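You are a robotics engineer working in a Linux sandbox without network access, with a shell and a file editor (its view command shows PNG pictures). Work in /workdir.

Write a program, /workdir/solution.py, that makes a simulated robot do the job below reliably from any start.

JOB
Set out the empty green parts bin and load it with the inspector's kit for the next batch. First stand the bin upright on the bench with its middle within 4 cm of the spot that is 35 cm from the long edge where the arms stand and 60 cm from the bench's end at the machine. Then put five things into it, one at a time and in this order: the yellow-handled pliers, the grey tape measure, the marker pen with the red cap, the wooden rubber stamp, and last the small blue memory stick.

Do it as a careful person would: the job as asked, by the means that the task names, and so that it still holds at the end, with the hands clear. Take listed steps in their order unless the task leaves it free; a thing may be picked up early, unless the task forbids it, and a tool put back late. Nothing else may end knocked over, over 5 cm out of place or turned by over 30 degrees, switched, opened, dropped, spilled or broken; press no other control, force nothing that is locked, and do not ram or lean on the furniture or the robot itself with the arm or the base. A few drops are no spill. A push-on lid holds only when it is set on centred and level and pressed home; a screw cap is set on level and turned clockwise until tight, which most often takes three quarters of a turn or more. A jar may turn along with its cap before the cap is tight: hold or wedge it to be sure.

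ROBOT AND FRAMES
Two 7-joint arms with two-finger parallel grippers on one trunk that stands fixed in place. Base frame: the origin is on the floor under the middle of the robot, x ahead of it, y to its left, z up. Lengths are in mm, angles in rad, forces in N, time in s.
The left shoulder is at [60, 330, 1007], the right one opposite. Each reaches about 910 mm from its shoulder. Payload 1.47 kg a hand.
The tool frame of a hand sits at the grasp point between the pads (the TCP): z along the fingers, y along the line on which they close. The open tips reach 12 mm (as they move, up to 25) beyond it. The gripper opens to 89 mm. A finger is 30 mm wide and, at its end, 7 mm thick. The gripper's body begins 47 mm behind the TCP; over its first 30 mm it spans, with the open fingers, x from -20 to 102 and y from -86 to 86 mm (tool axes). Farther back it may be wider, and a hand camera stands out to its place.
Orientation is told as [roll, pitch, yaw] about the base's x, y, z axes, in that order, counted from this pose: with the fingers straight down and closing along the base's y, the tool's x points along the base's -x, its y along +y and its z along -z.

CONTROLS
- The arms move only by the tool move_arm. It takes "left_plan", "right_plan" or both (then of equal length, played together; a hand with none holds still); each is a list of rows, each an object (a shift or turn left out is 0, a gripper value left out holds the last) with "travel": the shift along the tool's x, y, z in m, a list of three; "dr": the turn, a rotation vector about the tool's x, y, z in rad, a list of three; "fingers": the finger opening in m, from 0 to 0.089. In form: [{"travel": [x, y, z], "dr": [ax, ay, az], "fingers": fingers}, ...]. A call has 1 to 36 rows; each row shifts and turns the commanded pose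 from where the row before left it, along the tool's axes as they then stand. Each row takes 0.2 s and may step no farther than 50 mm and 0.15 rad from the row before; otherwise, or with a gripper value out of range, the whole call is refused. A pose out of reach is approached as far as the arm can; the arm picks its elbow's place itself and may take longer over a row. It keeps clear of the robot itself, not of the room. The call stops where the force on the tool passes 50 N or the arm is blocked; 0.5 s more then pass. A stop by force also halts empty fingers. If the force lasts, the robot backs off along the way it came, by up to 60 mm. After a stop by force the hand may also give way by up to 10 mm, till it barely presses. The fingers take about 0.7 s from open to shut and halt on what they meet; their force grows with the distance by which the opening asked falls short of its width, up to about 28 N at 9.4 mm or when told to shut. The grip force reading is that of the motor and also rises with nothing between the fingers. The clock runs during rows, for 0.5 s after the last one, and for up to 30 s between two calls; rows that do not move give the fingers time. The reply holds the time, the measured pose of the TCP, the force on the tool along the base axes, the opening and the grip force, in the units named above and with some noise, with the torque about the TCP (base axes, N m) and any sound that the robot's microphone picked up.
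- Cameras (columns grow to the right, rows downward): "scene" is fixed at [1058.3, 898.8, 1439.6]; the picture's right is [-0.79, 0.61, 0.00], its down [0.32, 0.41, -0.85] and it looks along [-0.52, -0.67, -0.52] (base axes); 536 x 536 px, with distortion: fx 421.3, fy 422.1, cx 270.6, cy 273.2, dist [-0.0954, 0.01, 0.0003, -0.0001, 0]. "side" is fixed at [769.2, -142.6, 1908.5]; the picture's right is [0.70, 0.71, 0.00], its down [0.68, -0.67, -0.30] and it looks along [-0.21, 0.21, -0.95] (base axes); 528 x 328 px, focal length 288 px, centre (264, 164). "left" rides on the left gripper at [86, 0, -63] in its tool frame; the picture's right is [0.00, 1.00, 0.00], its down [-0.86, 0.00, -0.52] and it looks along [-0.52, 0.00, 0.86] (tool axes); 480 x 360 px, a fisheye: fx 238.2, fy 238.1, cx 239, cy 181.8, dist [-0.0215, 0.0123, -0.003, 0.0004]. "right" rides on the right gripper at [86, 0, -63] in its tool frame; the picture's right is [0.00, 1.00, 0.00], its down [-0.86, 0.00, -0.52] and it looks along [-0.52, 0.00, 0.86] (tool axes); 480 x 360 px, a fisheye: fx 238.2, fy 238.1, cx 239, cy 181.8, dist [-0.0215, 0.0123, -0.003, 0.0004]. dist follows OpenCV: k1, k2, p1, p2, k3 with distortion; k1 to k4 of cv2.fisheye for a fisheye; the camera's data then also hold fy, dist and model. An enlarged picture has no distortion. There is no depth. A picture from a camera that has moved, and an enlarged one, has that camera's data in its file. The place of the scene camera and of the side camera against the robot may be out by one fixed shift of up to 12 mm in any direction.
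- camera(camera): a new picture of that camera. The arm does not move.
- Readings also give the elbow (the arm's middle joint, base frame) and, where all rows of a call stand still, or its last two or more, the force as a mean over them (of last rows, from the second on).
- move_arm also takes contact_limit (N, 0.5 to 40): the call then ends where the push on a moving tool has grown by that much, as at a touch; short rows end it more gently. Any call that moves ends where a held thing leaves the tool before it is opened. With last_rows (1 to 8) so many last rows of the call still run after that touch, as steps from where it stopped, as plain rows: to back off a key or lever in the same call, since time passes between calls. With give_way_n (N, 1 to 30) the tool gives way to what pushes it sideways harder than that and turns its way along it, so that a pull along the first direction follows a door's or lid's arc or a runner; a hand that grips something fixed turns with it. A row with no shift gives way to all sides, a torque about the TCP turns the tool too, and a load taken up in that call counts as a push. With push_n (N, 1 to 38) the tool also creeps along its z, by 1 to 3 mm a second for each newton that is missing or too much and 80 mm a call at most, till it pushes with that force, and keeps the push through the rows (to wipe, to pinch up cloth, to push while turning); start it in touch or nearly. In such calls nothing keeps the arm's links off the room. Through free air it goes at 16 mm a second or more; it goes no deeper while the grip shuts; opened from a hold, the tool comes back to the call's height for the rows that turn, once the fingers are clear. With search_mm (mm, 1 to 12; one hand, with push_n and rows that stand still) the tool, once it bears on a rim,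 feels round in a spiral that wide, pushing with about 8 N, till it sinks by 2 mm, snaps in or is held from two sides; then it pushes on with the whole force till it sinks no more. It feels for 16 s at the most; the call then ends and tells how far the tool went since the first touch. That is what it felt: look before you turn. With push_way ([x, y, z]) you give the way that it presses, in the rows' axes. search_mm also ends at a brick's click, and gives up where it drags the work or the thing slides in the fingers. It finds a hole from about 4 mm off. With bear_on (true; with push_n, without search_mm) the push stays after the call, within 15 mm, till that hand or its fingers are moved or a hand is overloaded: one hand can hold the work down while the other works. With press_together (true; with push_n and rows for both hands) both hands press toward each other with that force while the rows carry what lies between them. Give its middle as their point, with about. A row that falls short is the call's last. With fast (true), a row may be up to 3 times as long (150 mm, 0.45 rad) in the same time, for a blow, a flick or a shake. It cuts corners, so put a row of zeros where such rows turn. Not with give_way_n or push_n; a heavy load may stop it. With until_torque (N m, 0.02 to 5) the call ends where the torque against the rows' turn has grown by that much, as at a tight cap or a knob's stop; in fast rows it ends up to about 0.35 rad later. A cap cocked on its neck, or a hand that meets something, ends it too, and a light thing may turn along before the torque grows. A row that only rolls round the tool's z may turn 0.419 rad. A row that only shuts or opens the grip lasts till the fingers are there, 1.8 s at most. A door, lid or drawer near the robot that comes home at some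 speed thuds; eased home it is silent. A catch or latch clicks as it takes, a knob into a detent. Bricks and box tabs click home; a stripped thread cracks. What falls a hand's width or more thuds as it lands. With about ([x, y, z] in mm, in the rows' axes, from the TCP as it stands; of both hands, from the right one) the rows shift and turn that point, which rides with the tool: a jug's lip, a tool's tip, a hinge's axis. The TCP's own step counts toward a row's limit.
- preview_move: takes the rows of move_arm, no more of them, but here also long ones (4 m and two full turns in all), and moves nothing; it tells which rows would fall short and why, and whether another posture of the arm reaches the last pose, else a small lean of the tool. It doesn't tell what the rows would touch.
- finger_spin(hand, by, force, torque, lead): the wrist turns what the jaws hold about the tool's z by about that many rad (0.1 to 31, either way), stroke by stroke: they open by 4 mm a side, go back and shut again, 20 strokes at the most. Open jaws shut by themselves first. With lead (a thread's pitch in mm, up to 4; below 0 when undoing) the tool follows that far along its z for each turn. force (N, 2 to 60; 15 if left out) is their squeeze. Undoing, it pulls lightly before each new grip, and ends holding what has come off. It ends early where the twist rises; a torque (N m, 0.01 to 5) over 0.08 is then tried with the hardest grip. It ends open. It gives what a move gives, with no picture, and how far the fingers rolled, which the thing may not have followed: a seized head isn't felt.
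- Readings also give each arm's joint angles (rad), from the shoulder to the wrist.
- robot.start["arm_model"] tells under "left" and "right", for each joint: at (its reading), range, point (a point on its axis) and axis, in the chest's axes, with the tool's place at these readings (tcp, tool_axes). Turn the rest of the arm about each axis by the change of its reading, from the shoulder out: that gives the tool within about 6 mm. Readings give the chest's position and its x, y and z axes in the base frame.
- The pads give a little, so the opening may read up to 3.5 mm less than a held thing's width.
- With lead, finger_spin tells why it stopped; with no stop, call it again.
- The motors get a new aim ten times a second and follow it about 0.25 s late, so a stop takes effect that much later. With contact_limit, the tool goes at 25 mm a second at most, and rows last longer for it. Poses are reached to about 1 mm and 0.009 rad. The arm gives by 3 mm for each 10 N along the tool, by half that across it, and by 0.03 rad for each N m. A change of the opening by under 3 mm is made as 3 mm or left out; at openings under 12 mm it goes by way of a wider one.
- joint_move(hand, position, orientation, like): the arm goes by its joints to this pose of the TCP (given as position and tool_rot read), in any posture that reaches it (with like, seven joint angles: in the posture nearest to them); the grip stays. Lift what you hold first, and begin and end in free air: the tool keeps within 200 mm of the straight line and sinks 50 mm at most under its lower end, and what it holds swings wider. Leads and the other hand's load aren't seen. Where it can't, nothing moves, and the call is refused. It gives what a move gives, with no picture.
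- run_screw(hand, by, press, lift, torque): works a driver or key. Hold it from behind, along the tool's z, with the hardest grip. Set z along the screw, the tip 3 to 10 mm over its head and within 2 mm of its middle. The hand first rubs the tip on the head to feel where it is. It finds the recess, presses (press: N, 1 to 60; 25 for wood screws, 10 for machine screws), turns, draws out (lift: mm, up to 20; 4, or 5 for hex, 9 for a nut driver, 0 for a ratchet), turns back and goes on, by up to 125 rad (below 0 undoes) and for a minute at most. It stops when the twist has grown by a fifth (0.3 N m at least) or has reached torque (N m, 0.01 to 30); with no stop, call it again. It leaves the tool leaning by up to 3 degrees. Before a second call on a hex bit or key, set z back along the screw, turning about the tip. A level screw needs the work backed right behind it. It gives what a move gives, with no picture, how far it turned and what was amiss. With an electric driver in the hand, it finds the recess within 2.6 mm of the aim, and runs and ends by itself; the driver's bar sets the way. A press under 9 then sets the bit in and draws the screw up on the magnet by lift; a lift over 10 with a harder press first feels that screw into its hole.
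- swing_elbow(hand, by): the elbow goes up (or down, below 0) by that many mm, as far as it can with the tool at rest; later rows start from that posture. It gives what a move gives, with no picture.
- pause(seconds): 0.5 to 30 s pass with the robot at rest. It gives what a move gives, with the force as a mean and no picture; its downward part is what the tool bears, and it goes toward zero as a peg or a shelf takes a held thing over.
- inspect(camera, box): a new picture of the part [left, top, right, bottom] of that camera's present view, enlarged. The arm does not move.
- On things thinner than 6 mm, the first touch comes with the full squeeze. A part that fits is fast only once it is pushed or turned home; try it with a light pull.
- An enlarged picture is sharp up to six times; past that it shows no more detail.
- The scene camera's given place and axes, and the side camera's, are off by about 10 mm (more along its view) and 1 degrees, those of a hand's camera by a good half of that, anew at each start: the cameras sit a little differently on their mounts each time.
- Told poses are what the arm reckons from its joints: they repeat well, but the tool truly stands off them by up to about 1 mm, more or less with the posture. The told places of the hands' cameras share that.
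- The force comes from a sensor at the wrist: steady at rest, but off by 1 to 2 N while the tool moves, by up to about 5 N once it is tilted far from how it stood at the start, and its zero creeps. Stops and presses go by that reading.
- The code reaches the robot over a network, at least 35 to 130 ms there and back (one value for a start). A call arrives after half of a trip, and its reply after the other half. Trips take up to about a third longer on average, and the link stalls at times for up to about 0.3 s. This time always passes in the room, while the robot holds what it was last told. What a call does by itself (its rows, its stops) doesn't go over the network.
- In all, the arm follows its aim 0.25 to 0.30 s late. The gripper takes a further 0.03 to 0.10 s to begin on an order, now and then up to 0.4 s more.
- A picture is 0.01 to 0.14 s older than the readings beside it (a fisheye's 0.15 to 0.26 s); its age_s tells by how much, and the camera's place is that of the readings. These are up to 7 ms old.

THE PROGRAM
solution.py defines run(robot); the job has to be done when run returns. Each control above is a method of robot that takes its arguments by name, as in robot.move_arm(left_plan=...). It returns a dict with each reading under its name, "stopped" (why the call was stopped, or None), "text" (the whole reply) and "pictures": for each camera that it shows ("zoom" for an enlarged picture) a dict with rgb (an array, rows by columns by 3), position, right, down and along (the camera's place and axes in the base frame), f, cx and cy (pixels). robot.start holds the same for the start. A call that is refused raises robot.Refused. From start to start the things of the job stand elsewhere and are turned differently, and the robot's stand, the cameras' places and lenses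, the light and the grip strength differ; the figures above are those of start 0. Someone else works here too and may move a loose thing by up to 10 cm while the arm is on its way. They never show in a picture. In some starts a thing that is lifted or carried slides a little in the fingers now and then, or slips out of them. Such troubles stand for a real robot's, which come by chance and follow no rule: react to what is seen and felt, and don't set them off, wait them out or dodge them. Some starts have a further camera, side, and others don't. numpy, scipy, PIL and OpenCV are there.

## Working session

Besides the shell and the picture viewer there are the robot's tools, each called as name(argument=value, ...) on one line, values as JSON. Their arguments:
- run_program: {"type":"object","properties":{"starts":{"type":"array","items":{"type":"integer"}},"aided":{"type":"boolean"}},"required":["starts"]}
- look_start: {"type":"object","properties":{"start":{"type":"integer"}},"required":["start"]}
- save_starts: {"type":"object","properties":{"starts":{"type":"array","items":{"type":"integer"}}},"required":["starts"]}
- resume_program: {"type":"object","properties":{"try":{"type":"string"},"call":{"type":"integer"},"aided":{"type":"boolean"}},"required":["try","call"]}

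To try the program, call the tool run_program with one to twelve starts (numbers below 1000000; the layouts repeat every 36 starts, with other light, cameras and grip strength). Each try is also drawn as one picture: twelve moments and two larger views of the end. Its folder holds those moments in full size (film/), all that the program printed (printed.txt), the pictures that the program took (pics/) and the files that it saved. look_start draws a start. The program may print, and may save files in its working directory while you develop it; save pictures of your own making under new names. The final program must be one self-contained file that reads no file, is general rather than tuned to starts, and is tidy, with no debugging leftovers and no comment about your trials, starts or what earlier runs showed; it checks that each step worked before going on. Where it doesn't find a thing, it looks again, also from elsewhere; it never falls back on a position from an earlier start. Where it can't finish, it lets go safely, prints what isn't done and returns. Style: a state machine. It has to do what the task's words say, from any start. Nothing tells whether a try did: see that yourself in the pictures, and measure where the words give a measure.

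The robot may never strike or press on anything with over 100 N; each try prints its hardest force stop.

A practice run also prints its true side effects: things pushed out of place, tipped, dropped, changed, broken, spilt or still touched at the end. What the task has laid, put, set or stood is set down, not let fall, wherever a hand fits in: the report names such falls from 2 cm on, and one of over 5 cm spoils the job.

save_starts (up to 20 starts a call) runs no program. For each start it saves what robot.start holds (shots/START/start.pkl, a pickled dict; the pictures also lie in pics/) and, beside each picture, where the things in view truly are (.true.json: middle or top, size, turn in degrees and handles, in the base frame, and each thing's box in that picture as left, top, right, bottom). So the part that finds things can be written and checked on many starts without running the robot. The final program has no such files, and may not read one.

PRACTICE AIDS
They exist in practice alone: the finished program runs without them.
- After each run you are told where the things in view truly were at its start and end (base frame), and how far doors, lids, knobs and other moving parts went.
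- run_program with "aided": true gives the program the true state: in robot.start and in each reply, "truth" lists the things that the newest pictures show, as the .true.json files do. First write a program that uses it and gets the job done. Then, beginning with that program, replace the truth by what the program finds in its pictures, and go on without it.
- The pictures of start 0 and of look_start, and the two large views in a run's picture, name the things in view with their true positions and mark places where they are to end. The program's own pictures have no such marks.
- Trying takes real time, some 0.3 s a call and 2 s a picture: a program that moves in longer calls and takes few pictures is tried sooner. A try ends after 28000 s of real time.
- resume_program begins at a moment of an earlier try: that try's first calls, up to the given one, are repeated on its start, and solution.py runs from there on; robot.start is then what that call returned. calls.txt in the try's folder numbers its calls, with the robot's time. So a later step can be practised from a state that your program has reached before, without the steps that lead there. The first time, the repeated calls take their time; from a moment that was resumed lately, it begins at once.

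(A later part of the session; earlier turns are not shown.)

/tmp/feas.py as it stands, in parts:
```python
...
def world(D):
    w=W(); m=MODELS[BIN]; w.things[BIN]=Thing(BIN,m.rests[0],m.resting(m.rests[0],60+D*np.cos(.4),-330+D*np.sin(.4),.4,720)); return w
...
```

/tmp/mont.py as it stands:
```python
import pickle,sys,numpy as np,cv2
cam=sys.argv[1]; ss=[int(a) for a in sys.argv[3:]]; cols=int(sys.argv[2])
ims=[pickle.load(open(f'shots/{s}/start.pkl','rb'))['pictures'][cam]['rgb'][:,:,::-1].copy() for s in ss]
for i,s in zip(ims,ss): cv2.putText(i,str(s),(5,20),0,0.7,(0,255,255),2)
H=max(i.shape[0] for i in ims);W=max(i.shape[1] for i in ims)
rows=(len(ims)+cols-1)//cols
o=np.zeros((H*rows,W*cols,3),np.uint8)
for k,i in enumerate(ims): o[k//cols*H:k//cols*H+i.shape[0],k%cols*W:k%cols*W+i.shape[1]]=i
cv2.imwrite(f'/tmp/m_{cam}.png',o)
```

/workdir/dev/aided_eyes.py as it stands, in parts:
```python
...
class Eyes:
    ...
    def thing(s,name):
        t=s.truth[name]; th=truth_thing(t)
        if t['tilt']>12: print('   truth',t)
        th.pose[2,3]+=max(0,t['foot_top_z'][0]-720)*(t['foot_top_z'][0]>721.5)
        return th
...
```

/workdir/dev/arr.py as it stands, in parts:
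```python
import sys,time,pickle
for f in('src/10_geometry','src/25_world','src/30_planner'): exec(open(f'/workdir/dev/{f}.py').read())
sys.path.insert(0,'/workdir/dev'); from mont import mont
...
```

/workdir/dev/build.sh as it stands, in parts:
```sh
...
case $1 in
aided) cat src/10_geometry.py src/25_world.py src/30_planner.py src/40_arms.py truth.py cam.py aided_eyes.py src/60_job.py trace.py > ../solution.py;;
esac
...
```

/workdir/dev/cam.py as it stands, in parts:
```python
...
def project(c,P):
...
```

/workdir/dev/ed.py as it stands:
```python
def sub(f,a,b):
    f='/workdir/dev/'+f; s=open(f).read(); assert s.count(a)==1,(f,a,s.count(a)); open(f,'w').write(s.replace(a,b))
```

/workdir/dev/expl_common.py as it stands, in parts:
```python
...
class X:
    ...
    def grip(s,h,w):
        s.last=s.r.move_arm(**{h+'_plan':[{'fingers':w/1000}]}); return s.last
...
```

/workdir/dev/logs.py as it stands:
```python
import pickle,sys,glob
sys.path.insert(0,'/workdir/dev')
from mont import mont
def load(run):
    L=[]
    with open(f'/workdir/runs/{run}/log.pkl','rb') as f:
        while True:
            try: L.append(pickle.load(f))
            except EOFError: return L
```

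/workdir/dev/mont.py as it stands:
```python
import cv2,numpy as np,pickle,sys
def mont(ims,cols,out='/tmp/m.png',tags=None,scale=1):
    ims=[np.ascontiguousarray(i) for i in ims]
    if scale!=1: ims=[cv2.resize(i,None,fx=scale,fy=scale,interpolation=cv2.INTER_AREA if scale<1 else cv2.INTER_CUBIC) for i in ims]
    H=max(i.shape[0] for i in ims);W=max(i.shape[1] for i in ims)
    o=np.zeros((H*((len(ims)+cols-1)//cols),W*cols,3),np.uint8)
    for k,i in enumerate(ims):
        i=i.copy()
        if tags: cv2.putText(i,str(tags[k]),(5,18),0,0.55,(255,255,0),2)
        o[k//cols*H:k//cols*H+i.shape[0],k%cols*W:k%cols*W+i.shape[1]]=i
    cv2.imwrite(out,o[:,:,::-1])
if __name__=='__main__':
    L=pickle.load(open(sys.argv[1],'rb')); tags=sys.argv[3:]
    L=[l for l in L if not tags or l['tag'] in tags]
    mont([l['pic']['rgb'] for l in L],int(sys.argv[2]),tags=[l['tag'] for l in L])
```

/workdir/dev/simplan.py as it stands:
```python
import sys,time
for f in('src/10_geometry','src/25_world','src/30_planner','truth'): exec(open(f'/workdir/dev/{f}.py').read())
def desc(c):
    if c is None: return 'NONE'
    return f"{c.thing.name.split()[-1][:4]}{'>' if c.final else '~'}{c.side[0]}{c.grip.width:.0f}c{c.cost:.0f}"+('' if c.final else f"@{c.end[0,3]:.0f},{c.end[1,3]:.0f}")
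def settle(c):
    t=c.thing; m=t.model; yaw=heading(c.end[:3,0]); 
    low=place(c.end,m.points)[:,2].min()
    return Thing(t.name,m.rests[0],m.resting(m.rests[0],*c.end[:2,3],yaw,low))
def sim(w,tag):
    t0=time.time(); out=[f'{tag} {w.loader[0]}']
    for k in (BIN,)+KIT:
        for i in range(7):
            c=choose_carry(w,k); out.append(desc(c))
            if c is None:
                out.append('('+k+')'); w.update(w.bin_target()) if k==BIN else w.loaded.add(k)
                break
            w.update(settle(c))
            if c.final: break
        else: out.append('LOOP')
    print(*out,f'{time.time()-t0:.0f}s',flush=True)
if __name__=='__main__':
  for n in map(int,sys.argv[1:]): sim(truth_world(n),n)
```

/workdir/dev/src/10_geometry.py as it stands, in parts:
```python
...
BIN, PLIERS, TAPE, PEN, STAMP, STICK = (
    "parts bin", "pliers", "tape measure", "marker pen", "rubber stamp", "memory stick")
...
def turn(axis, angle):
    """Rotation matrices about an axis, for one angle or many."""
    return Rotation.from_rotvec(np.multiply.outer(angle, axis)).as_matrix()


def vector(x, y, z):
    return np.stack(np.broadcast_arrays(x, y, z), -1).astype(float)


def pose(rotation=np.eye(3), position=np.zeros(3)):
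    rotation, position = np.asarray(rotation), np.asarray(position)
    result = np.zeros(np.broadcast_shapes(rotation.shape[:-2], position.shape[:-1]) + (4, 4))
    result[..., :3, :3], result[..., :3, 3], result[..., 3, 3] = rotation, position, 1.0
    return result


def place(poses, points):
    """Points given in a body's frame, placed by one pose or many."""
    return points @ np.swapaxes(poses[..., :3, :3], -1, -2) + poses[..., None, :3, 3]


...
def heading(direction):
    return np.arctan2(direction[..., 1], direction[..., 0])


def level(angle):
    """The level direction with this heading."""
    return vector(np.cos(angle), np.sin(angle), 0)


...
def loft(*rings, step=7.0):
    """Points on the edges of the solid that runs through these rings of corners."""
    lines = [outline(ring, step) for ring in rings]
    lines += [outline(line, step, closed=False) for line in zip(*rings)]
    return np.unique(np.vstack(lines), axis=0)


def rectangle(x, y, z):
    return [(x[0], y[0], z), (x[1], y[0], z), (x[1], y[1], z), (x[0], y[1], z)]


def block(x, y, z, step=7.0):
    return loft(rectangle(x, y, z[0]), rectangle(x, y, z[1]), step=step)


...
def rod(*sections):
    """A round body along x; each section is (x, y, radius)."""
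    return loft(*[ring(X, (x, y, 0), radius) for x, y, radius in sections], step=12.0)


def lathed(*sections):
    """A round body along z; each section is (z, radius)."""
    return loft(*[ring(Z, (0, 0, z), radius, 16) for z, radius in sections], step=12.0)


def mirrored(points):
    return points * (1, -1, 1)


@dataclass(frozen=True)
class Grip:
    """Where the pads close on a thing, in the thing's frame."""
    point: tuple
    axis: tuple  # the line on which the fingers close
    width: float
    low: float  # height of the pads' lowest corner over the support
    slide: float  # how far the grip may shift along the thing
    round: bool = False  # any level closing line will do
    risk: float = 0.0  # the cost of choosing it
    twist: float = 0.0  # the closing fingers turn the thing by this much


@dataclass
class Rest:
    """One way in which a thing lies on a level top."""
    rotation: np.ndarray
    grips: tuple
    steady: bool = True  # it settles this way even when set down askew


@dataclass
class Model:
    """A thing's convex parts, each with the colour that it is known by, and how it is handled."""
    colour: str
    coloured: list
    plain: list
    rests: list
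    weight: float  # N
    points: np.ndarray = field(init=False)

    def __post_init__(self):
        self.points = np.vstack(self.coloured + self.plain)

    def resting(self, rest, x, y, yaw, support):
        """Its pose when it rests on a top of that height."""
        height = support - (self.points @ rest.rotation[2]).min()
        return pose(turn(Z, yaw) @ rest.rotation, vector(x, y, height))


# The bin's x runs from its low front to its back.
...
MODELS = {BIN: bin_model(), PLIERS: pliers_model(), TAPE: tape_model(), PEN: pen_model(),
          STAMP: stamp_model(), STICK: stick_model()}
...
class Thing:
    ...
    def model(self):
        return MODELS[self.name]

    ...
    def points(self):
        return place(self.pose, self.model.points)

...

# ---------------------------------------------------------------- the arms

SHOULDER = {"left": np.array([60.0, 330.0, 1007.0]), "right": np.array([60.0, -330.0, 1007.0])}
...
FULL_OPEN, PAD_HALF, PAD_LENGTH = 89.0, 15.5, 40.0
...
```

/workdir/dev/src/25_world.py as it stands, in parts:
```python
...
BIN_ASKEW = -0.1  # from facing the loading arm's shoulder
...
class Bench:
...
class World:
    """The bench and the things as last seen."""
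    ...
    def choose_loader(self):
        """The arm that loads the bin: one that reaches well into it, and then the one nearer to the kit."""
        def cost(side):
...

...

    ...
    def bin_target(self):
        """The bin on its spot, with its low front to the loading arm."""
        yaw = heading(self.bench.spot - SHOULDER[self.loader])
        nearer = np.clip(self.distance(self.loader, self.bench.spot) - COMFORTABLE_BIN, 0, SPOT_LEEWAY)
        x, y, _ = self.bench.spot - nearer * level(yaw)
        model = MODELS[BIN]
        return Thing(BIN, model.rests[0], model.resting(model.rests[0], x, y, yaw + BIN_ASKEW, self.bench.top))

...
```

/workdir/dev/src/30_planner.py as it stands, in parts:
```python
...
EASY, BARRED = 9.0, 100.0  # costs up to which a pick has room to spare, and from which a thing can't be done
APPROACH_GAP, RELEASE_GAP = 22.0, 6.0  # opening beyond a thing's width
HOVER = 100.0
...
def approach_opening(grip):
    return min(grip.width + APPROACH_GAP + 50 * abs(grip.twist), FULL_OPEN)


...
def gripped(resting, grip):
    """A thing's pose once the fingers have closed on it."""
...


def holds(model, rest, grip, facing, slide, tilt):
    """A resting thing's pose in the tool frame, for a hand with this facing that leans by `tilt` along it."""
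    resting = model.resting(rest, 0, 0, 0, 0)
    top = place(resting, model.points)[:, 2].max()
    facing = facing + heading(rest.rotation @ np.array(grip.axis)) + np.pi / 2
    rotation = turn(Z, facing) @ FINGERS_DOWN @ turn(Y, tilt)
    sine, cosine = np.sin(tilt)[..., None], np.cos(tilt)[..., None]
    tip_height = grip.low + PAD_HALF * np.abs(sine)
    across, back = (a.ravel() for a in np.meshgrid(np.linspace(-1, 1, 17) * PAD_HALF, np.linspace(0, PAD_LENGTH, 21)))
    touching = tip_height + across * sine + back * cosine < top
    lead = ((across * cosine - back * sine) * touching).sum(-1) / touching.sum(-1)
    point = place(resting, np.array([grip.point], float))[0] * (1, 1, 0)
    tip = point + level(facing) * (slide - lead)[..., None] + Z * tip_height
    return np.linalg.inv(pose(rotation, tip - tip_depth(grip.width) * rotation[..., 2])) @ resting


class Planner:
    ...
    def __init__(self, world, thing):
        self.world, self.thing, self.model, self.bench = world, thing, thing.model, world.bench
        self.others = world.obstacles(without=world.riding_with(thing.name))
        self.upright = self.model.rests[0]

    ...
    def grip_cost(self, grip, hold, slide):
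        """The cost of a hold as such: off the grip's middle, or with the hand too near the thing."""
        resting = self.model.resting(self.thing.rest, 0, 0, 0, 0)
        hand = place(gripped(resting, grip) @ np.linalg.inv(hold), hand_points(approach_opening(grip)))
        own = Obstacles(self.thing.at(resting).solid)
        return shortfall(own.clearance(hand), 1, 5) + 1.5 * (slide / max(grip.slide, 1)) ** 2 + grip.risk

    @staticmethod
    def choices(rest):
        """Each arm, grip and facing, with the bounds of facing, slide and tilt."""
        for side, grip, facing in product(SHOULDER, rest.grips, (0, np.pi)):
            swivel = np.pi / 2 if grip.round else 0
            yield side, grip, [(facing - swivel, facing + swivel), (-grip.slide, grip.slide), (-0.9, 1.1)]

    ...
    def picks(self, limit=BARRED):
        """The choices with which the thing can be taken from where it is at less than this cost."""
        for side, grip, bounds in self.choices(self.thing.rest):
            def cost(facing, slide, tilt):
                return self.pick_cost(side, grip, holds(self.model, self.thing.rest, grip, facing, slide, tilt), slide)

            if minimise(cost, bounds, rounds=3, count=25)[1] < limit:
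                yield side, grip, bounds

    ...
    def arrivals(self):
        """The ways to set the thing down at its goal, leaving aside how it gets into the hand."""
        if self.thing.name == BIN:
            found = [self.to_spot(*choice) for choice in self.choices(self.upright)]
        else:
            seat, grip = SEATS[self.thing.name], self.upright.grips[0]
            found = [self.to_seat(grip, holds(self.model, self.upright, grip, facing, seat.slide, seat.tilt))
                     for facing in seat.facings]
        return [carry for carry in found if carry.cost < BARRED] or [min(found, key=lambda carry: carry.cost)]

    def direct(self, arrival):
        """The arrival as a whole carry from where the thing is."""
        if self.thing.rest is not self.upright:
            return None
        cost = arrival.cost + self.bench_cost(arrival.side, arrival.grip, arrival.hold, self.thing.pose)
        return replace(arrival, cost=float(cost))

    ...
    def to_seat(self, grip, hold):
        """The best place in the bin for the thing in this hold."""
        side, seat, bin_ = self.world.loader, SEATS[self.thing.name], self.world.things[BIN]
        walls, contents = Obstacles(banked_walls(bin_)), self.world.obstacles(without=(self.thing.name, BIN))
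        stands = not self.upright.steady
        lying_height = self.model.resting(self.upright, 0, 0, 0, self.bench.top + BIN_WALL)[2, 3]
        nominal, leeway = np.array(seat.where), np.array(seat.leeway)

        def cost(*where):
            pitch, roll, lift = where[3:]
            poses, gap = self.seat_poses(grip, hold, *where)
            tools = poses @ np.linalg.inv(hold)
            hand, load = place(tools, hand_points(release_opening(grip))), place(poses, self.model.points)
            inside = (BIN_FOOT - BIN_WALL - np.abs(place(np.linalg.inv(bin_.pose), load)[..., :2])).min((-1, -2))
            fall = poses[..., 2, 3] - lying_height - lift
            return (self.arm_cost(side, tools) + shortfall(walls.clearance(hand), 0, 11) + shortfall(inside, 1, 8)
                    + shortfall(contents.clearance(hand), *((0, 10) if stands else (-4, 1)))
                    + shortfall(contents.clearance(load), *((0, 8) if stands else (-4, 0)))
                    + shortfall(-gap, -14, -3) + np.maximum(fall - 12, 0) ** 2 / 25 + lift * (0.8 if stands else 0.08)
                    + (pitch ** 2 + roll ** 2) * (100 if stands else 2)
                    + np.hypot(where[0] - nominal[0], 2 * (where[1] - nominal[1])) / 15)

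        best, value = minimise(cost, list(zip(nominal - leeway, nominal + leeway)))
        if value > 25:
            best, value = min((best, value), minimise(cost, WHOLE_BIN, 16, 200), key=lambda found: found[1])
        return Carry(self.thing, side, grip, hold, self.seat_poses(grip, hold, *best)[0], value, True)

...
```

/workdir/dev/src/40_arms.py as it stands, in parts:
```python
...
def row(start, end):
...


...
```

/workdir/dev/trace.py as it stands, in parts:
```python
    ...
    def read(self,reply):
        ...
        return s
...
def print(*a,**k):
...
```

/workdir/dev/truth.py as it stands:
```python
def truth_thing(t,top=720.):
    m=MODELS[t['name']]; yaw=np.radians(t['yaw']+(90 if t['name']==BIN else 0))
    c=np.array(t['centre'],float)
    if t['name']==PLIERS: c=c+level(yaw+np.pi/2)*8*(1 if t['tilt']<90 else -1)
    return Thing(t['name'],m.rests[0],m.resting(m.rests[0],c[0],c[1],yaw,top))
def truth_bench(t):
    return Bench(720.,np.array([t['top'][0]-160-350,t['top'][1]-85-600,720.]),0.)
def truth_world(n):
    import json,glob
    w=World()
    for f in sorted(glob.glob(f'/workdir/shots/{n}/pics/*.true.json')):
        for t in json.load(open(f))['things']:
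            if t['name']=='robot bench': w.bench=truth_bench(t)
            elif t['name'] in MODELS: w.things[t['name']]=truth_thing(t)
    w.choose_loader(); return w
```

View /tmp/m.png

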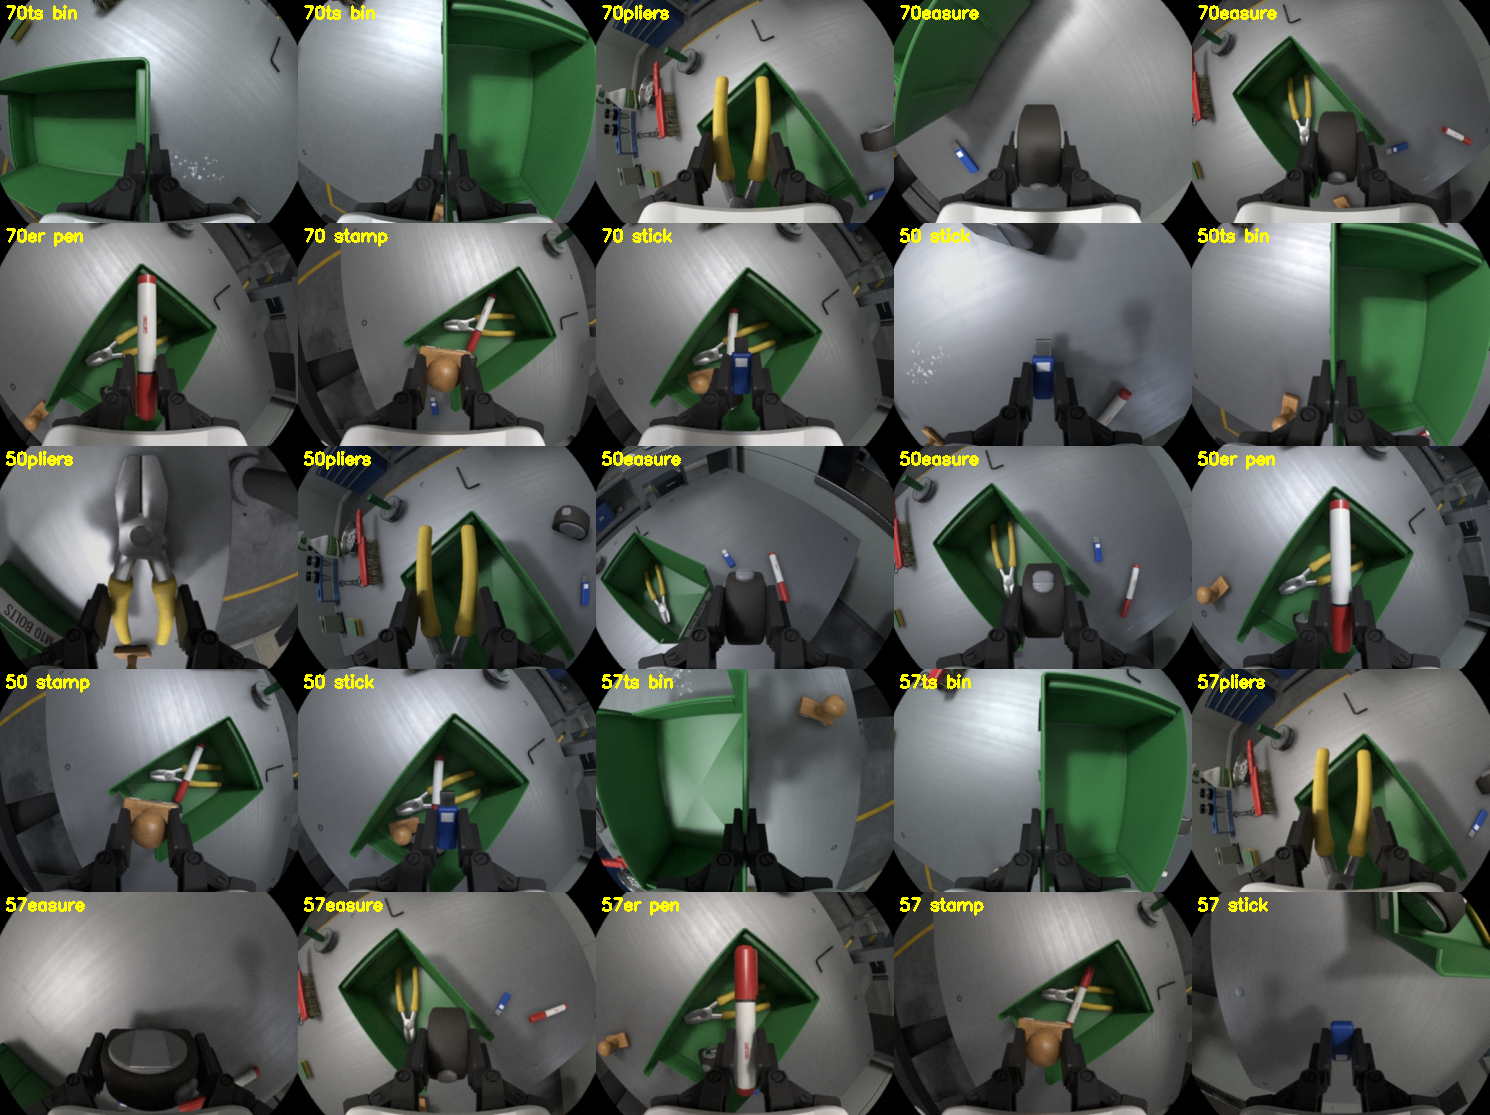

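```bash
cd /workdir/dev; cat > colstat.py <<'E'
import sys,glob,os
for f in('src/10_geometry','src/25_world','src/30_planner','truth','cam'): exec(open(f'/workdir/dev/{f}.py').read())
from logs import *
import pickle
runs=[os.path.basename(os.path.dirname(p)) for p in sorted(glob.glob('/workdir/runs/0*/log.pkl'))]
out={k:[] for k in list(MODELS)+['bench']}
for r in runs:
    L=load(r); row=[]
    for l in L:
        if l['tag']!='survey': continue
        pic=l['pic']; rgb=pic['rgb'].astype(np.float32)
        g=vector(*np.meshgrid(np.arange(520,950,10.),np.arange(-450,400,10.)),720).reshape(-1,3)
        uv=project(pic,g); ok=(uv[:,0]>60)&(uv[:,0]<420)&(uv[:,1]>10)&(uv[:,1]<230); uv=uv[ok].astype(int)
        b=rgb[uv[:,1],uv[:,0]]; b=b[b.max(1)<245]; cast=np.median(b/b.mean(1,keepdims=True).clip(1),0)
        row.append((l['side'][0],cast.round(2).tolist(),int(np.median(b.mean(1)))))
        wb=rgb/cast; out['bench'].append(wb[uv[::8,1],uv[::8,0]])
        for k in MODELS:
            if k not in l['fresh']: continue
            th=truth_thing(l['truth'][k]); m=np.zeros((360,480),np.uint8)
            for p in th.model.coloured: cv2.fillConvexPoly(m,cv2.convexHull(project(pic,place(th.pose,p)).round().astype(np.int32)),1)
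            m[225:]=0; m=cv2.erode(m,np.ones((5,5),np.uint8)); px=wb[m>0]
            if len(px): out[k].append(px[np.random.randint(len(px),size=min(len(px),150))])
    print(r,row[0],row[3][1:],row[4],row[7][1:])
import matplotlib; matplotlib.use('Agg'); import matplotlib.pyplot as plt
fig,ax=plt.subplots(2,2,figsize=(15,10)); ax=ax.ravel()
for k,c in zip(out,('g','y','k','r','orange','b','grey')):
    px=np.vstack(out[k]).astype(np.float32); px=px[np.random.randint(len(px),size=3000)]; h=cv2.cvtColor(px[None],cv2.COLOR_RGB2HSV)[0]
    hh=(h[:,0]+60)%360-60
    ax[0].scatter(hh,h[:,1],s=1,c=c); ax[1].scatter(h[:,2],h[:,1],s=1,c=c); ax[2].scatter(hh,h[:,1]*h[:,2],s=1,c=c);ax[3].scatter(hh,h[:,2],s=1,c=c)
plt.tight_layout(); plt.savefig('/tmp/m.png',dpi=90)
E
python colstat.py
```

```text
Traceback (most recent call last):
  File "/workdir/dev/colstat.py", line 10, in <module>
    if l['tag']!='survey': continue
       ~^^^^^^^
TypeError: list indices must be integers or slices, not str
```

```bash
cd /workdir/dev; sed -i "s#glob.glob('/workdir/runs/0\*/log.pkl'))\]#glob.glob('/workdir/runs/0*/log.pkl')) if os.path.basename(os.path.dirname(p))[:3] in ('007','008','011')]#" colstat.py; python colstat.py
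```

```text
007_start0 ('r', [1.0099999904632568, 0.9900000095367432, 1.0], 165) ([1.0099999904632568, 0.9900000095367432, 1.0], 150) ('l', [1.0, 0.9900000095367432, 1.0099999904632568], 148) ([1.0, 0.9900000095367432, 1.0099999904632568], 89)
008_start1 ('r', [1.0, 1.0, 1.0], 172) ([0.9900000095367432, 1.0099999904632568, 1.0], 124) ('l', [1.0099999904632568, 1.0, 0.9900000095367432], 132) ([1.0099999904632568, 0.9900000095367432, 1.0], 97)
008_start14 ('r', [0.9900000095367432, 0.9900000095367432, 1.0199999809265137], 163) ([0.9900000095367432, 0.9900000095367432, 1.0199999809265137], 144) ('l', [1.0, 0.9900000095367432, 1.0199999809265137], 157) ([0.9900000095367432, 0.9900000095367432, 1.0199999809265137], 101)
008_start19 ('r', [1.0099999904632568, 1.0, 0.9900000095367432], 159) ([1.0099999904632568, 1.0, 0.9900000095367432], 105) ('l', [0.9399999976158142, 1.0099999904632568, 1.0499999523162842], 163) ([0.9300000071525574, 1.0099999904632568, 1.0499999523162842], 105)
008_start2 ('r', [1.0299999713897705, 0.9700000286102295, 1.0], 171) ([1.0299999713897705, 0.9700000286102295, 1.0], 142) ('l', [1.1200000047683716, 0.9700000286102295, 0.9100000262260437], 155) ([1.1200000047683716, 0.9700000286102295, 0.9100000262260437], 124)
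008_start21 ('r', [0.9900000095367432, 0.9900000095367432, 1.0199999809265137], 181) ([0.9900000095367432, 0.9900000095367432, 1.0199999809265137], 110) ('l', [1.0199999809265137, 0.9900000095367432, 0.9900000095367432], 166) ([1.0099999904632568, 0.9900000095367432, 1.0], 107)
008_start25 ('r', [1.0299999713897705, 0.9900000095367432, 0.9800000190734863], 159) ([1.0299999713897705, 0.9900000095367432, 0.9800000190734863], 125) ('l', [0.9900000095367432, 0.9900000095367432, 1.0199999809265137], 150) ([0.9800000190734863, 0.9900000095367432, 1.0199999809265137], 92)
008_start27 ('r', [0.9700000286102295, 0.9900000095367432, 1.0399999618530273], 178) ([0.9700000286102295, 0.9900000095367432, 1.0399999618530273], 147) ('l', [0.9800000190734863, 0.9900000095367432, 1.0299999713897705], 163) ([0.9700000286102295, 0.9900000095367432, 1.0299999713897705], 108)
008_start28 ('r', [1.0399999618530273, 0.9900000095367432, 0.9700000286102295], 160) ([1.0399999618530273, 0.9900000095367432, 0.9700000286102295], 123) ('l', [1.1100000143051147, 1.0, 0.8999999761581421], 144) ([1.1100000143051147, 1.0, 0.8899999856948853], 99)
008_start3 ('r', [0.9700000286102295, 1.0, 1.0299999713897705], 205) ([0.9700000286102295, 1.0, 1.0299999713897705], 135) ('l', [1.0099999904632568, 0.9900000095367432, 1.0], 183) ([1.0, 0.9900000095367432, 1.0], 105)
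008_start32 ('r', [0.9700000286102295, 0.9800000190734863, 1.0499999523162842], 171) ([0.9700000286102295, 0.9800000190734863, 1.0499999523162842], 130) ('l', [0.9700000286102295, 0.9900000095367432, 1.0499999523162842], 147) ([0.9599999785423279, 0.9800000190734863, 1.0499999523162842], 92)
008_start34 ('r', [0.9800000190734863, 0.9900000095367432, 1.0299999713897705], 173) ([0.9800000190734863, 0.9900000095367432, 1.0299999713897705], 137) ('l', [0.9399999976158142, 1.0, 1.059999942779541], 127) ([0.9300000071525574, 1.0, 1.059999942779541], 94)
008_start8 ('r', [0.9700000286102295, 1.0, 1.0299999713897705], 179) ([0.9700000286102295, 1.0, 1.0299999713897705], 141) ('l', [0.9599999785423279, 1.0099999904632568, 1.0299999713897705], 135) ([0.9399999976158142, 1.0099999904632568, 1.0399999618530273], 82)
011_start38 ('r', [0.9900000095367432, 0.9800000190734863, 1.0299999713897705], 189) ([0.9900000095367432, 0.9800000190734863, 1.0299999713897705], 152) ('l', [0.9800000190734863, 0.9900000095367432, 1.0299999713897705], 165) ([0.9700000286102295, 0.9900000095367432, 1.0399999618530273], 115)
011_start44 ('r', [0.9599999785423279, 0.9900000095367432, 1.0499999523162842], 163) ([0.9599999785423279, 0.9900000095367432, 1.0499999523162842], 126) ('l', [1.0, 0.9900000095367432, 1.0099999904632568], 132) ([1.0, 0.9900000095367432, 1.0099999904632568], 88)
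011_start50 ('r', [0.9700000286102295, 1.0, 1.0399999618530273], 185) ([0.9700000286102295, 0.9900000095367432, 1.0399999618530273], 130) ('l', [0.9800000190734863, 0.9900000095367432, 1.0299999713897705], 174) ([0.9700000286102295, 0.9900000095367432, 1.0299999713897705], 116)
011_start55 ('r', [0.9800000190734863, 0.9800000190734863, 1.0399999618530273], 158) ([0.9800000190734863, 0.9800000190734863, 1.0399999618530273], 112) ('l', [0.9599999785423279, 1.0, 1.0399999618530273], 132) ([0.949999988079071, 1.0, 1.0399999618530273], 77)
011_start57 ('r', [1.0199999809265137, 1.0, 0.9900000095367432], 147) ([1.0099999904632568, 1.0, 0.9800000190734863], 95) ('l', [0.9599999785423279, 1.0099999904632568, 1.0299999713897705], 133) ([0.949999988079071, 1.0099999904632568, 1.0299999713897705], 87)
011_start61 ('r', [1.0800000429153442, 0.9700000286102295, 0.9399999976158142], 164) ([1.0800000429153442, 0.9700000286102295, 0.9399999976158142], 114) ('l', [1.0099999904632568, 1.0, 1.0], 139) ([1.0, 1.0, 1.0], 74)
011_start64 ('r', [1.0099999904632568, 0.9800000190734863, 1.0099999904632568], 170) ([1.0099999904632568, 0.9800000190734863, 1.0199999809265137], 108) ('l', [1.0, 0.9800000190734863, 1.0199999809265137], 156) ([0.9900000095367432, 0.9800000190734863, 1.0199999809265137], 112)
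011_start70 ('r', [0.9900000095367432, 1.0, 1.0], 177) ([0.9900000095367432, 1.0, 1.0], 110) ('l', [0.9599999785423279, 1.0099999904632568, 1.0299999713897705], 162) ([0.949999988079071, 1.0099999904632568, 1.0399999618530273], 109)Traceback (most recent call last):
  File "/workdir/dev/colstat.py", line 24, in <module>
    import matplotlib; matplotlib.use('Agg'); import matplotlib.pyplot as plt
    ^^^^^^^^^^^^^^^^^
ModuleNotFoundError: No module named 'matplotlib'
```

View /tmp/m.png

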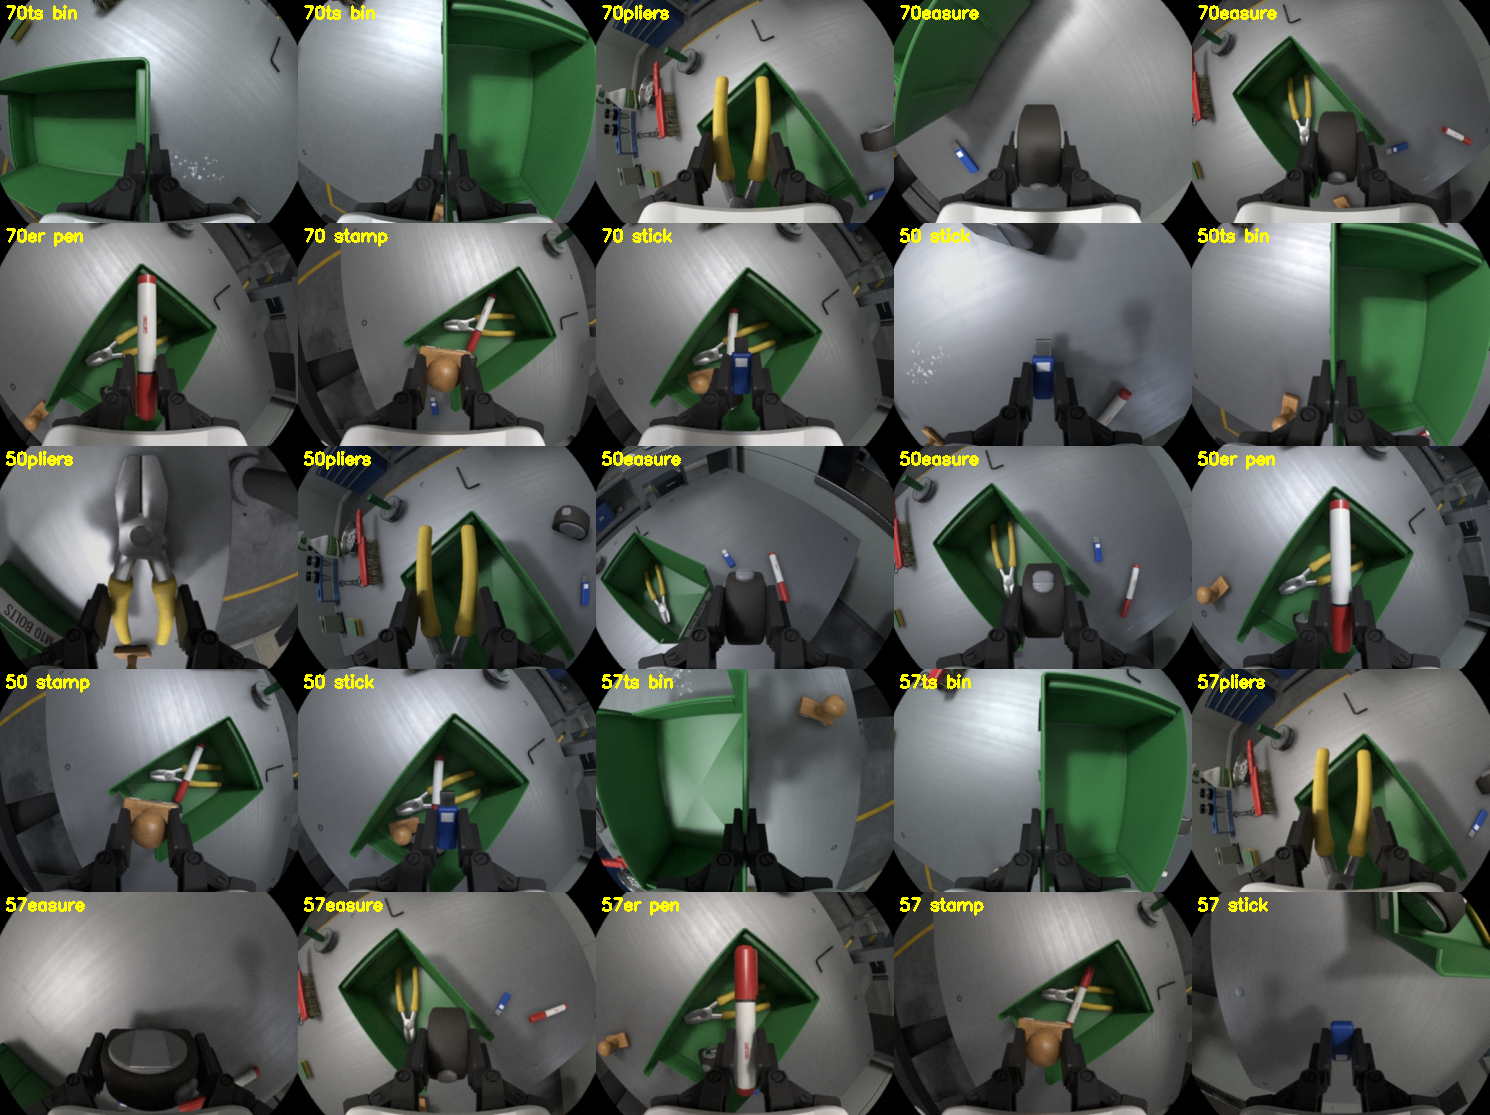

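```bash
cd /workdir/dev; python - <<'E'
s=open('colstat.py').read()
s=s[:s.index("import matplotlib")].replace("    print(r,row[0],row[3][1:],row[4],row[7][1:])\n","")
s+='''
im=np.full((520,1500,3),255,np.uint8)
for k,c in zip(out,((0,160,0),(200,200,0),(0,0,0),(255,0,0),(255,128,0),(0,0,255),(150,150,150))):
    px=np.vstack(out[k]).astype(np.float32); px=px[np.random.randint(len(px),size=4000)]; h=cv2.cvtColor(px[None],cv2.COLOR_RGB2HSV)[0]
    hh=(h[:,0]+60)%360
    im[(500-h[:,1]*500).astype(int),(hh*2.5).astype(int)]=c
    im[(500-h[:,1]*500).astype(int),(950+h[:,2].clip(0,270)*2).astype(int)]=c
for h in range(-60,300,20): cv2.putText(im,str(h),(int((h+60)*2.5),515),0,.4,(0,0,0))
for v in range(0,260,20): cv2.putText(im,str(v),(950+2*v,515),0,.4,(0,0,0))
for s in range(10): cv2.putText(im,str(s/10),(910,500-s*50),0,.4,(0,0,0))
mont([im],1)
'''
open('colstat.py','w').write(s)
E
python colstat.py
```

```text
(no output)
```

View /tmp/m.png

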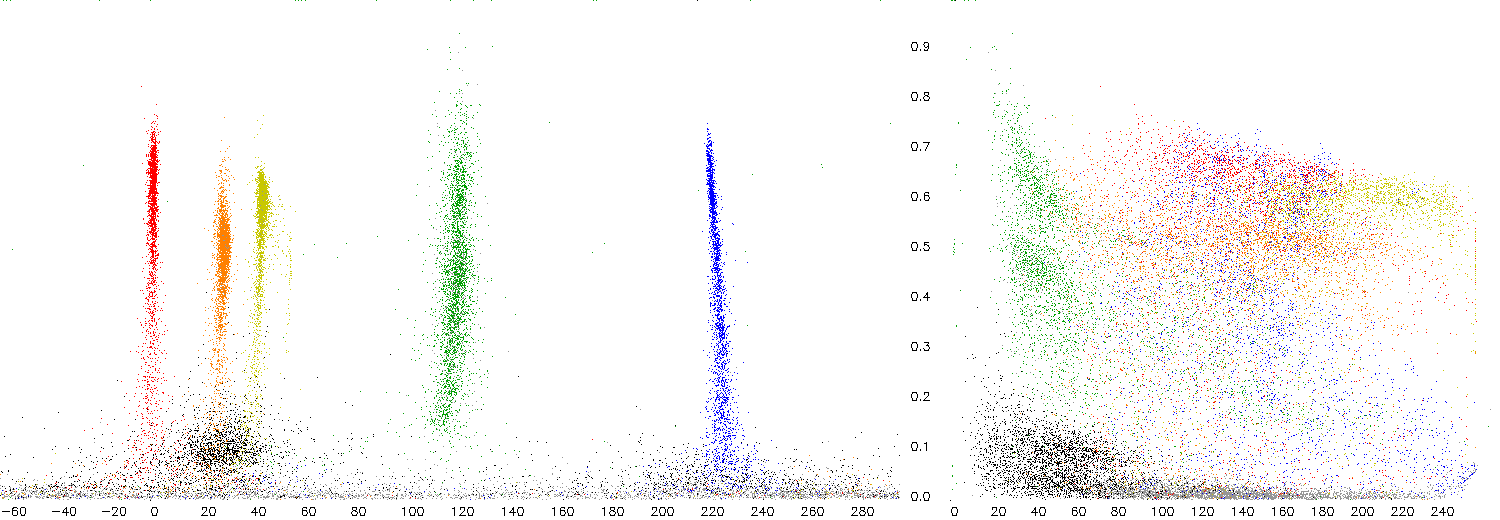

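```bash
cd /workdir/dev; cp -r src src_v1; python - <<'E'
g='src/10_geometry.py'
s=open(g).read()
i=s.index("@dataclass(frozen=True)\nclass Grip"); j=s.index("# ---------------------------------------------------------------- the arms")
s=s[:i]+'''@dataclass(frozen=True)
class Grip:
    """Where the pads close on a thing, in the thing's frame."""
    point: tuple
    axis: tuple  # the line on which the fingers close
    width: float
    low: float  # height of the pads' lowest corner over the support
    slide: float  # how far the grip may shift along the thing
    gap: float = 22.0  # opening beyond the width on the way down
    round: bool = False  # any level closing line will do
    risk: float = 0.0  # the cost of choosing it
    twist: float = 0.0  # the closing fingers turn the thing by this much


@dataclass(eq=False)
class Form:
    """One way in which a thing is found on a level top: its convex parts and how it is gripped."""
    name: str
    coloured: list  # the parts in the colour that it is known by
    plain: list
    grips: tuple
    rotation: np.ndarray = field(default_factory=lambda: np.eye(3))
    ajar: bool = False  # it has to be pinched shut before it is carried

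    def __post_init__(self):
        self.points = np.vstack(self.coloured + self.plain)

    def resting(self, x, y, yaw, support):
        """Its pose when it rests on a top of that height."""
        height = support - (self.points @ self.rotation[2]).min()
        return pose(turn(Z, yaw) @ self.rotation, vector(x, y, height))


# The bin's x runs from its low front to its back.
BIN_HALF, BIN_FOOT, BIN_WALL = np.array([116.5, 74.0]), np.array([113.0, 70.5]), 3.0
BIN_HEIGHT, BIN_LIP, BIN_MOUTH = 125.0, 67.0, 65.0
PLIERS_HINGE = np.array([42.0, 0.0, 0.0])


def bin_forms():
    (a, b), (foot_a, foot_b), top, wall = BIN_HALF, BIN_FOOT, BIN_HEIGHT / 2, BIN_WALL
    lip_a = foot_a + (a - foot_a) * BIN_LIP / BIN_HEIGHT

    def slab(x_foot, y_foot, x_top, y_top, z_top=top):
        return loft(rectangle(x_foot, y_foot, -top), rectangle(x_top, y_top, z_top), step=12.0)

    side = slab((-foot_a, foot_a), (foot_b - wall, foot_b), (-a, a), (b - wall, b))
    post = slab((-foot_a, wall - foot_a), (BIN_MOUTH, foot_b), (-a, wall - a), (BIN_MOUTH, b))
    back = slab((foot_a - wall, foot_a), (-foot_b, foot_b), (a - wall, a), (-b, b))
    lip = slab((-foot_a, wall - foot_a), (-foot_b, foot_b), (-lip_a, wall - lip_a), (-foot_b, foot_b),
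               BIN_LIP - top)
    floor = slab((-foot_a, foot_a), (-foot_b, foot_b), (-foot_a, foot_a), (-foot_b, foot_b), wall - top)
    grips = (Grip((0, b - 2, top), Y, wall, 92, 35), Grip((0, 2 - b, top), Y, wall, 92, 35),
             Grip((a - 2, 0, top), X, wall, 90, 12, risk=6))
    return [Form(BIN, [side, mirrored(side), post, mirrored(post), back, lip, floor], [], grips)]


def pliers_forms():
    tail = rod((-87, 20.5, 4.5), (-84, 20.5, 6.0), (-45, 20.5, 6.3))
    neck = rod((-45, 20.5, 6.3), (-15, 18, 7.0), (8, 14.5, 7.4), (15, 14, 6.3))
    shank = rod((15, 13, 5), (31, 7, 5))
    jaw = block((31, 68), (-12.5, 0), (-7.5, 7.5))
    nose = block((68, 87), (-9, 0), (-6, 6))
    by_handles, by_jaws = Grip((-10, 0, 0), Y, 50, 1.5, 9), Grip((66, 0, 0), Y, 24, 2, 3, gap=50)

    def spread(angle):
        half = [(part - PLIERS_HINGE) @ turn(Z, angle) + PLIERS_HINGE for part in (tail, neck, shank, jaw, nose)]
        both = [side for part in half for side in (part, mirrored(part))]
        return Form(PLIERS, both[:4], both[4:], (by_jaws if angle else by_handles,), ajar=angle > 0)

    return [spread(angle) for angle in np.linspace(0, 0.36, 7)]


def tape_forms():
    arc = [(34 * np.cos(angle), 33.5 * np.sin(angle)) for angle in np.linspace(0, np.pi, 13)]
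    profile = arc + [(-35.5, -30), (-33, -33.5), (33, -33.5), (35.5, -30)]
    case = loft(*[[(x, y, z) for x, z in profile] for y in (-15.5, 15.5)], step=10.0)
    by_faces = Grip((0, 0, 5), Y, 32, 38, 12)
    askew = [replace(by_faces, low=28, gap=45, risk=7, twist=twist) for twist in (0.45, -0.45)]
    return [Form(TAPE, [case], [], (by_faces, *askew, Grip((0, 0, -8), X, 71, 10, 2, risk=3))),
            Form(TAPE, [case], [], (Grip((0, 0, 0), Z, 67, 8, 3), Grip((0, 0, -5), X, 70, 8, 3)), turn(X, np.pi / 2))]


def pen_forms():
    cap = rod((20, 0, 9), (63, 0, 9), (67.5, 0, 6.5))
    end = rod((-67.5, 0, 8), (-59, 0, 8.3))
    barrel = rod((-59, 0, 8.5), (20, 0, 8.5))
    return [Form(PEN, [cap, end], [barrel], (Grip((0, 0, 0), Y, 17, 2, 30),))]


def stamp_forms():
    foot = block((-31, 31), (-15, 15), (-39, -19))
    neck = lathed((-19, 8), (-2, 7))
    knob = lathed((-2, 7), (8, 10), (17, 14.5), (25, 16), (32, 13.5), (37, 8), (39, 2))
    parts = [foot, neck, knob]
    on_side = (Grip((24, 0, -29), Z, 20, 6, 3), Grip((-24, 0, -29), Z, 20, 6, 3), Grip((0, 0, 22), X, 32, 3, 2))
    return [Form(STAMP, parts, [], (Grip((0, 0, 24), Y, 32, 51, 0, round=True),)),
            Form(STAMP, parts, [], on_side, turn(X, np.pi / 2)),
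            Form(STAMP, parts, [], (Grip((0, 0, -25), Y, 30, 12, 4),), turn(Y, np.radians(109)))]


def stick_forms():
    """Its colour doesn't tell at which end the plug is, so there is room for one at each."""
    body = block((-22.5, 22.5), (-8.7, 8.7), (-4.5, 4.5))
    plug = block((22.5, 35.5), (-6, 6), (-2.3, 2.3))
    grips = (Grip((0, 0, 0), Y, 18, 1.5, 9), Grip((0, 0, 0), X, 58, 1.5, 1, gap=31, risk=3))
    return [Form(STICK, [body], [plug, -plug], grips)]


# The first form of each thing is the one in which it is set down.
FORMS = {BIN: bin_forms(), PLIERS: pliers_forms(), TAPE: tape_forms(), PEN: pen_forms(),
         STAMP: stamp_forms(), STICK: stick_forms()}
COLOUR = {BIN: "green", PLIERS: "yellow", TAPE: "dark", PEN: "red", STAMP: "wood", STICK: "blue"}
WEIGHT = {BIN: 3.3, PLIERS: 2.1, TAPE: 2.0, PEN: 0.3, STAMP: 0.5, STICK: 0.1}  # N
STANDING = (TAPE, STAMP)  # these topple if they are set down askew


@dataclass
class Thing:
    form: Form
    pose: np.ndarray

    @property
    def name(self):
        return self.form.name

    @property
    def centre(self):
        return self.pose[:3, 3]

    @property
    def yaw(self):
        return heading(self.pose[:3, :3] @ self.form.rotation[0])

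    @property
    def points(self):
        return place(self.pose, self.form.points)

    @property
    def parts(self):
        return [place(self.pose, part) for part in self.form.coloured + self.form.plain]

    @property
    def solid(self):
        """The parts that a hand must keep clear of: all but the bin's floor."""
        return self.parts[:-1] if self.name == BIN else self.parts

    def at(self, new_pose):
        return Thing(self.form, new_pose)


'''+s[j:]
open(g,'w').write(s)

import re
p='src/30_planner.py'; s=open(p).read()
s=s.replace("APPROACH_GAP, RELEASE_GAP = 22.0, 6.0  # opening beyond a thing's width","RELEASE_GAP = 6.0  # opening beyond a thing's width")
s=s.replace("min(grip.width + APPROACH_GAP + 50 * abs(grip.twist), FULL_OPEN)","min(grip.width + grip.gap, FULL_OPEN)")
s=s.replace("def holds(model, rest, grip,","def holds(form, grip,").replace("resting = model.resting(rest, 0, 0, 0, 0)\n    top = place(resting, model.points)","resting = form.resting(0, 0, 0, 0)\n    top = place(resting, form.points)").replace("heading(rest.rotation @","heading(form.rotation @")
s=s.replace("self.world, self.thing, self.model, self.bench = world, thing, thing.model, world.bench","self.world, self.thing, self.bench = world, thing, world.bench")
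s=s.replace("self.upright = self.model.rests[0]","self.upright = FORMS[thing.name][0]")
s=s.replace("self.model.resting(self.thing.rest, ","self.thing.form.resting(").replace("self.model.resting(self.upright, ","self.upright.resting(")
s=s.replace("holds(self.model, self.thing.rest, ","holds(self.thing.form, ").replace("holds(self.model, self.upright, ","holds(self.upright, ")
s=s.replace("self.model.points","self.upright.points").replace("self.thing.rest is not","self.thing.form is not").replace("self.choices(self.thing.rest)","self.choices(self.thing.form)")
s=s.replace("def choices(rest):","def choices(form):").replace("product(SHOULDER, rest.grips","product(SHOULDER, form.grips")
s=s.replace("stands = not self.upright.steady","stands = self.thing.name in STANDING")
open(p,'w').write(s)
from ed import sub
sub('src/25_world.py','''        model = MODELS[BIN]
        return Thing(BIN, model.rests[0], model.resting(model.rests[0], x, y, yaw + BIN_ASKEW, self.bench.top))''','''        form = FORMS[BIN][0]
        return Thing(form, form.resting(x, y, yaw + BIN_ASKEW, self.bench.top))''')
open('truth.py','w').write('''def truth_thing(t,top=720.):
    m=FORMS[t['name']][0]; yaw=np.radians(t['yaw']+(90 if t['name']==BIN else 0))
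    c=np.array(t['centre'],float)
    if t['name']==PLIERS: c=c+level(yaw+np.pi/2)*8*(1 if t['tilt']<90 else -1)
    if t['name']==STICK: c=c-level(yaw)*6.5
    return Thing(m,m.resting(c[0],c[1],yaw,top))
def truth_bench(t):
    return Bench(720.,np.array([t['top'][0]-160-350,t['top'][1]-85-600,720.]),0.)
def truth_world(n):
    import json,glob
    w=World()
    for f in sorted(glob.glob(f'/workdir/shots/{n}/pics/*.true.json')):
        for t in json.load(open(f))['things']:
            if t['name']=='robot bench': w.bench=truth_bench(t)
            elif t['name'] in FORMS: w.things[t['name']]=truth_thing(t)
    w.choose_loader(); return w
''')
s=open('simplan.py').read()
i=s.index("def settle"); j=s.index("def sim")
s=s[:i]+'''def settle(c):
    m=FORMS[c.thing.name][0]; low=place(c.end,m.points)[:,2].min()
    return Thing(m,m.resting(*c.end[:2,3],heading(c.end[:3,0]),low))
'''+s[j:]
open('simplan.py','w').write(s)
E
grep -n "model\|\.rest\b" src/30_planner.py src/25_world.py; OMP_NUM_THREADS=1 python simplan.py 1 22
```

```text
1 r bin~l3c1@813,60 bin>r3c1 plie>r50c3 meas~r71c6@851,-322 meas>r32c1 pen>r17c2 stam>r32c1 stic~r58c8@722,-251 stic>r18c4 8s
22 r bin>l3c0 plie>r50c3 meas>r32c1 pen>r17c2 stam~l32c1@619,119 stam>r32c1 stic~r18c5@766,-149 stic>r18c4 4s
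```

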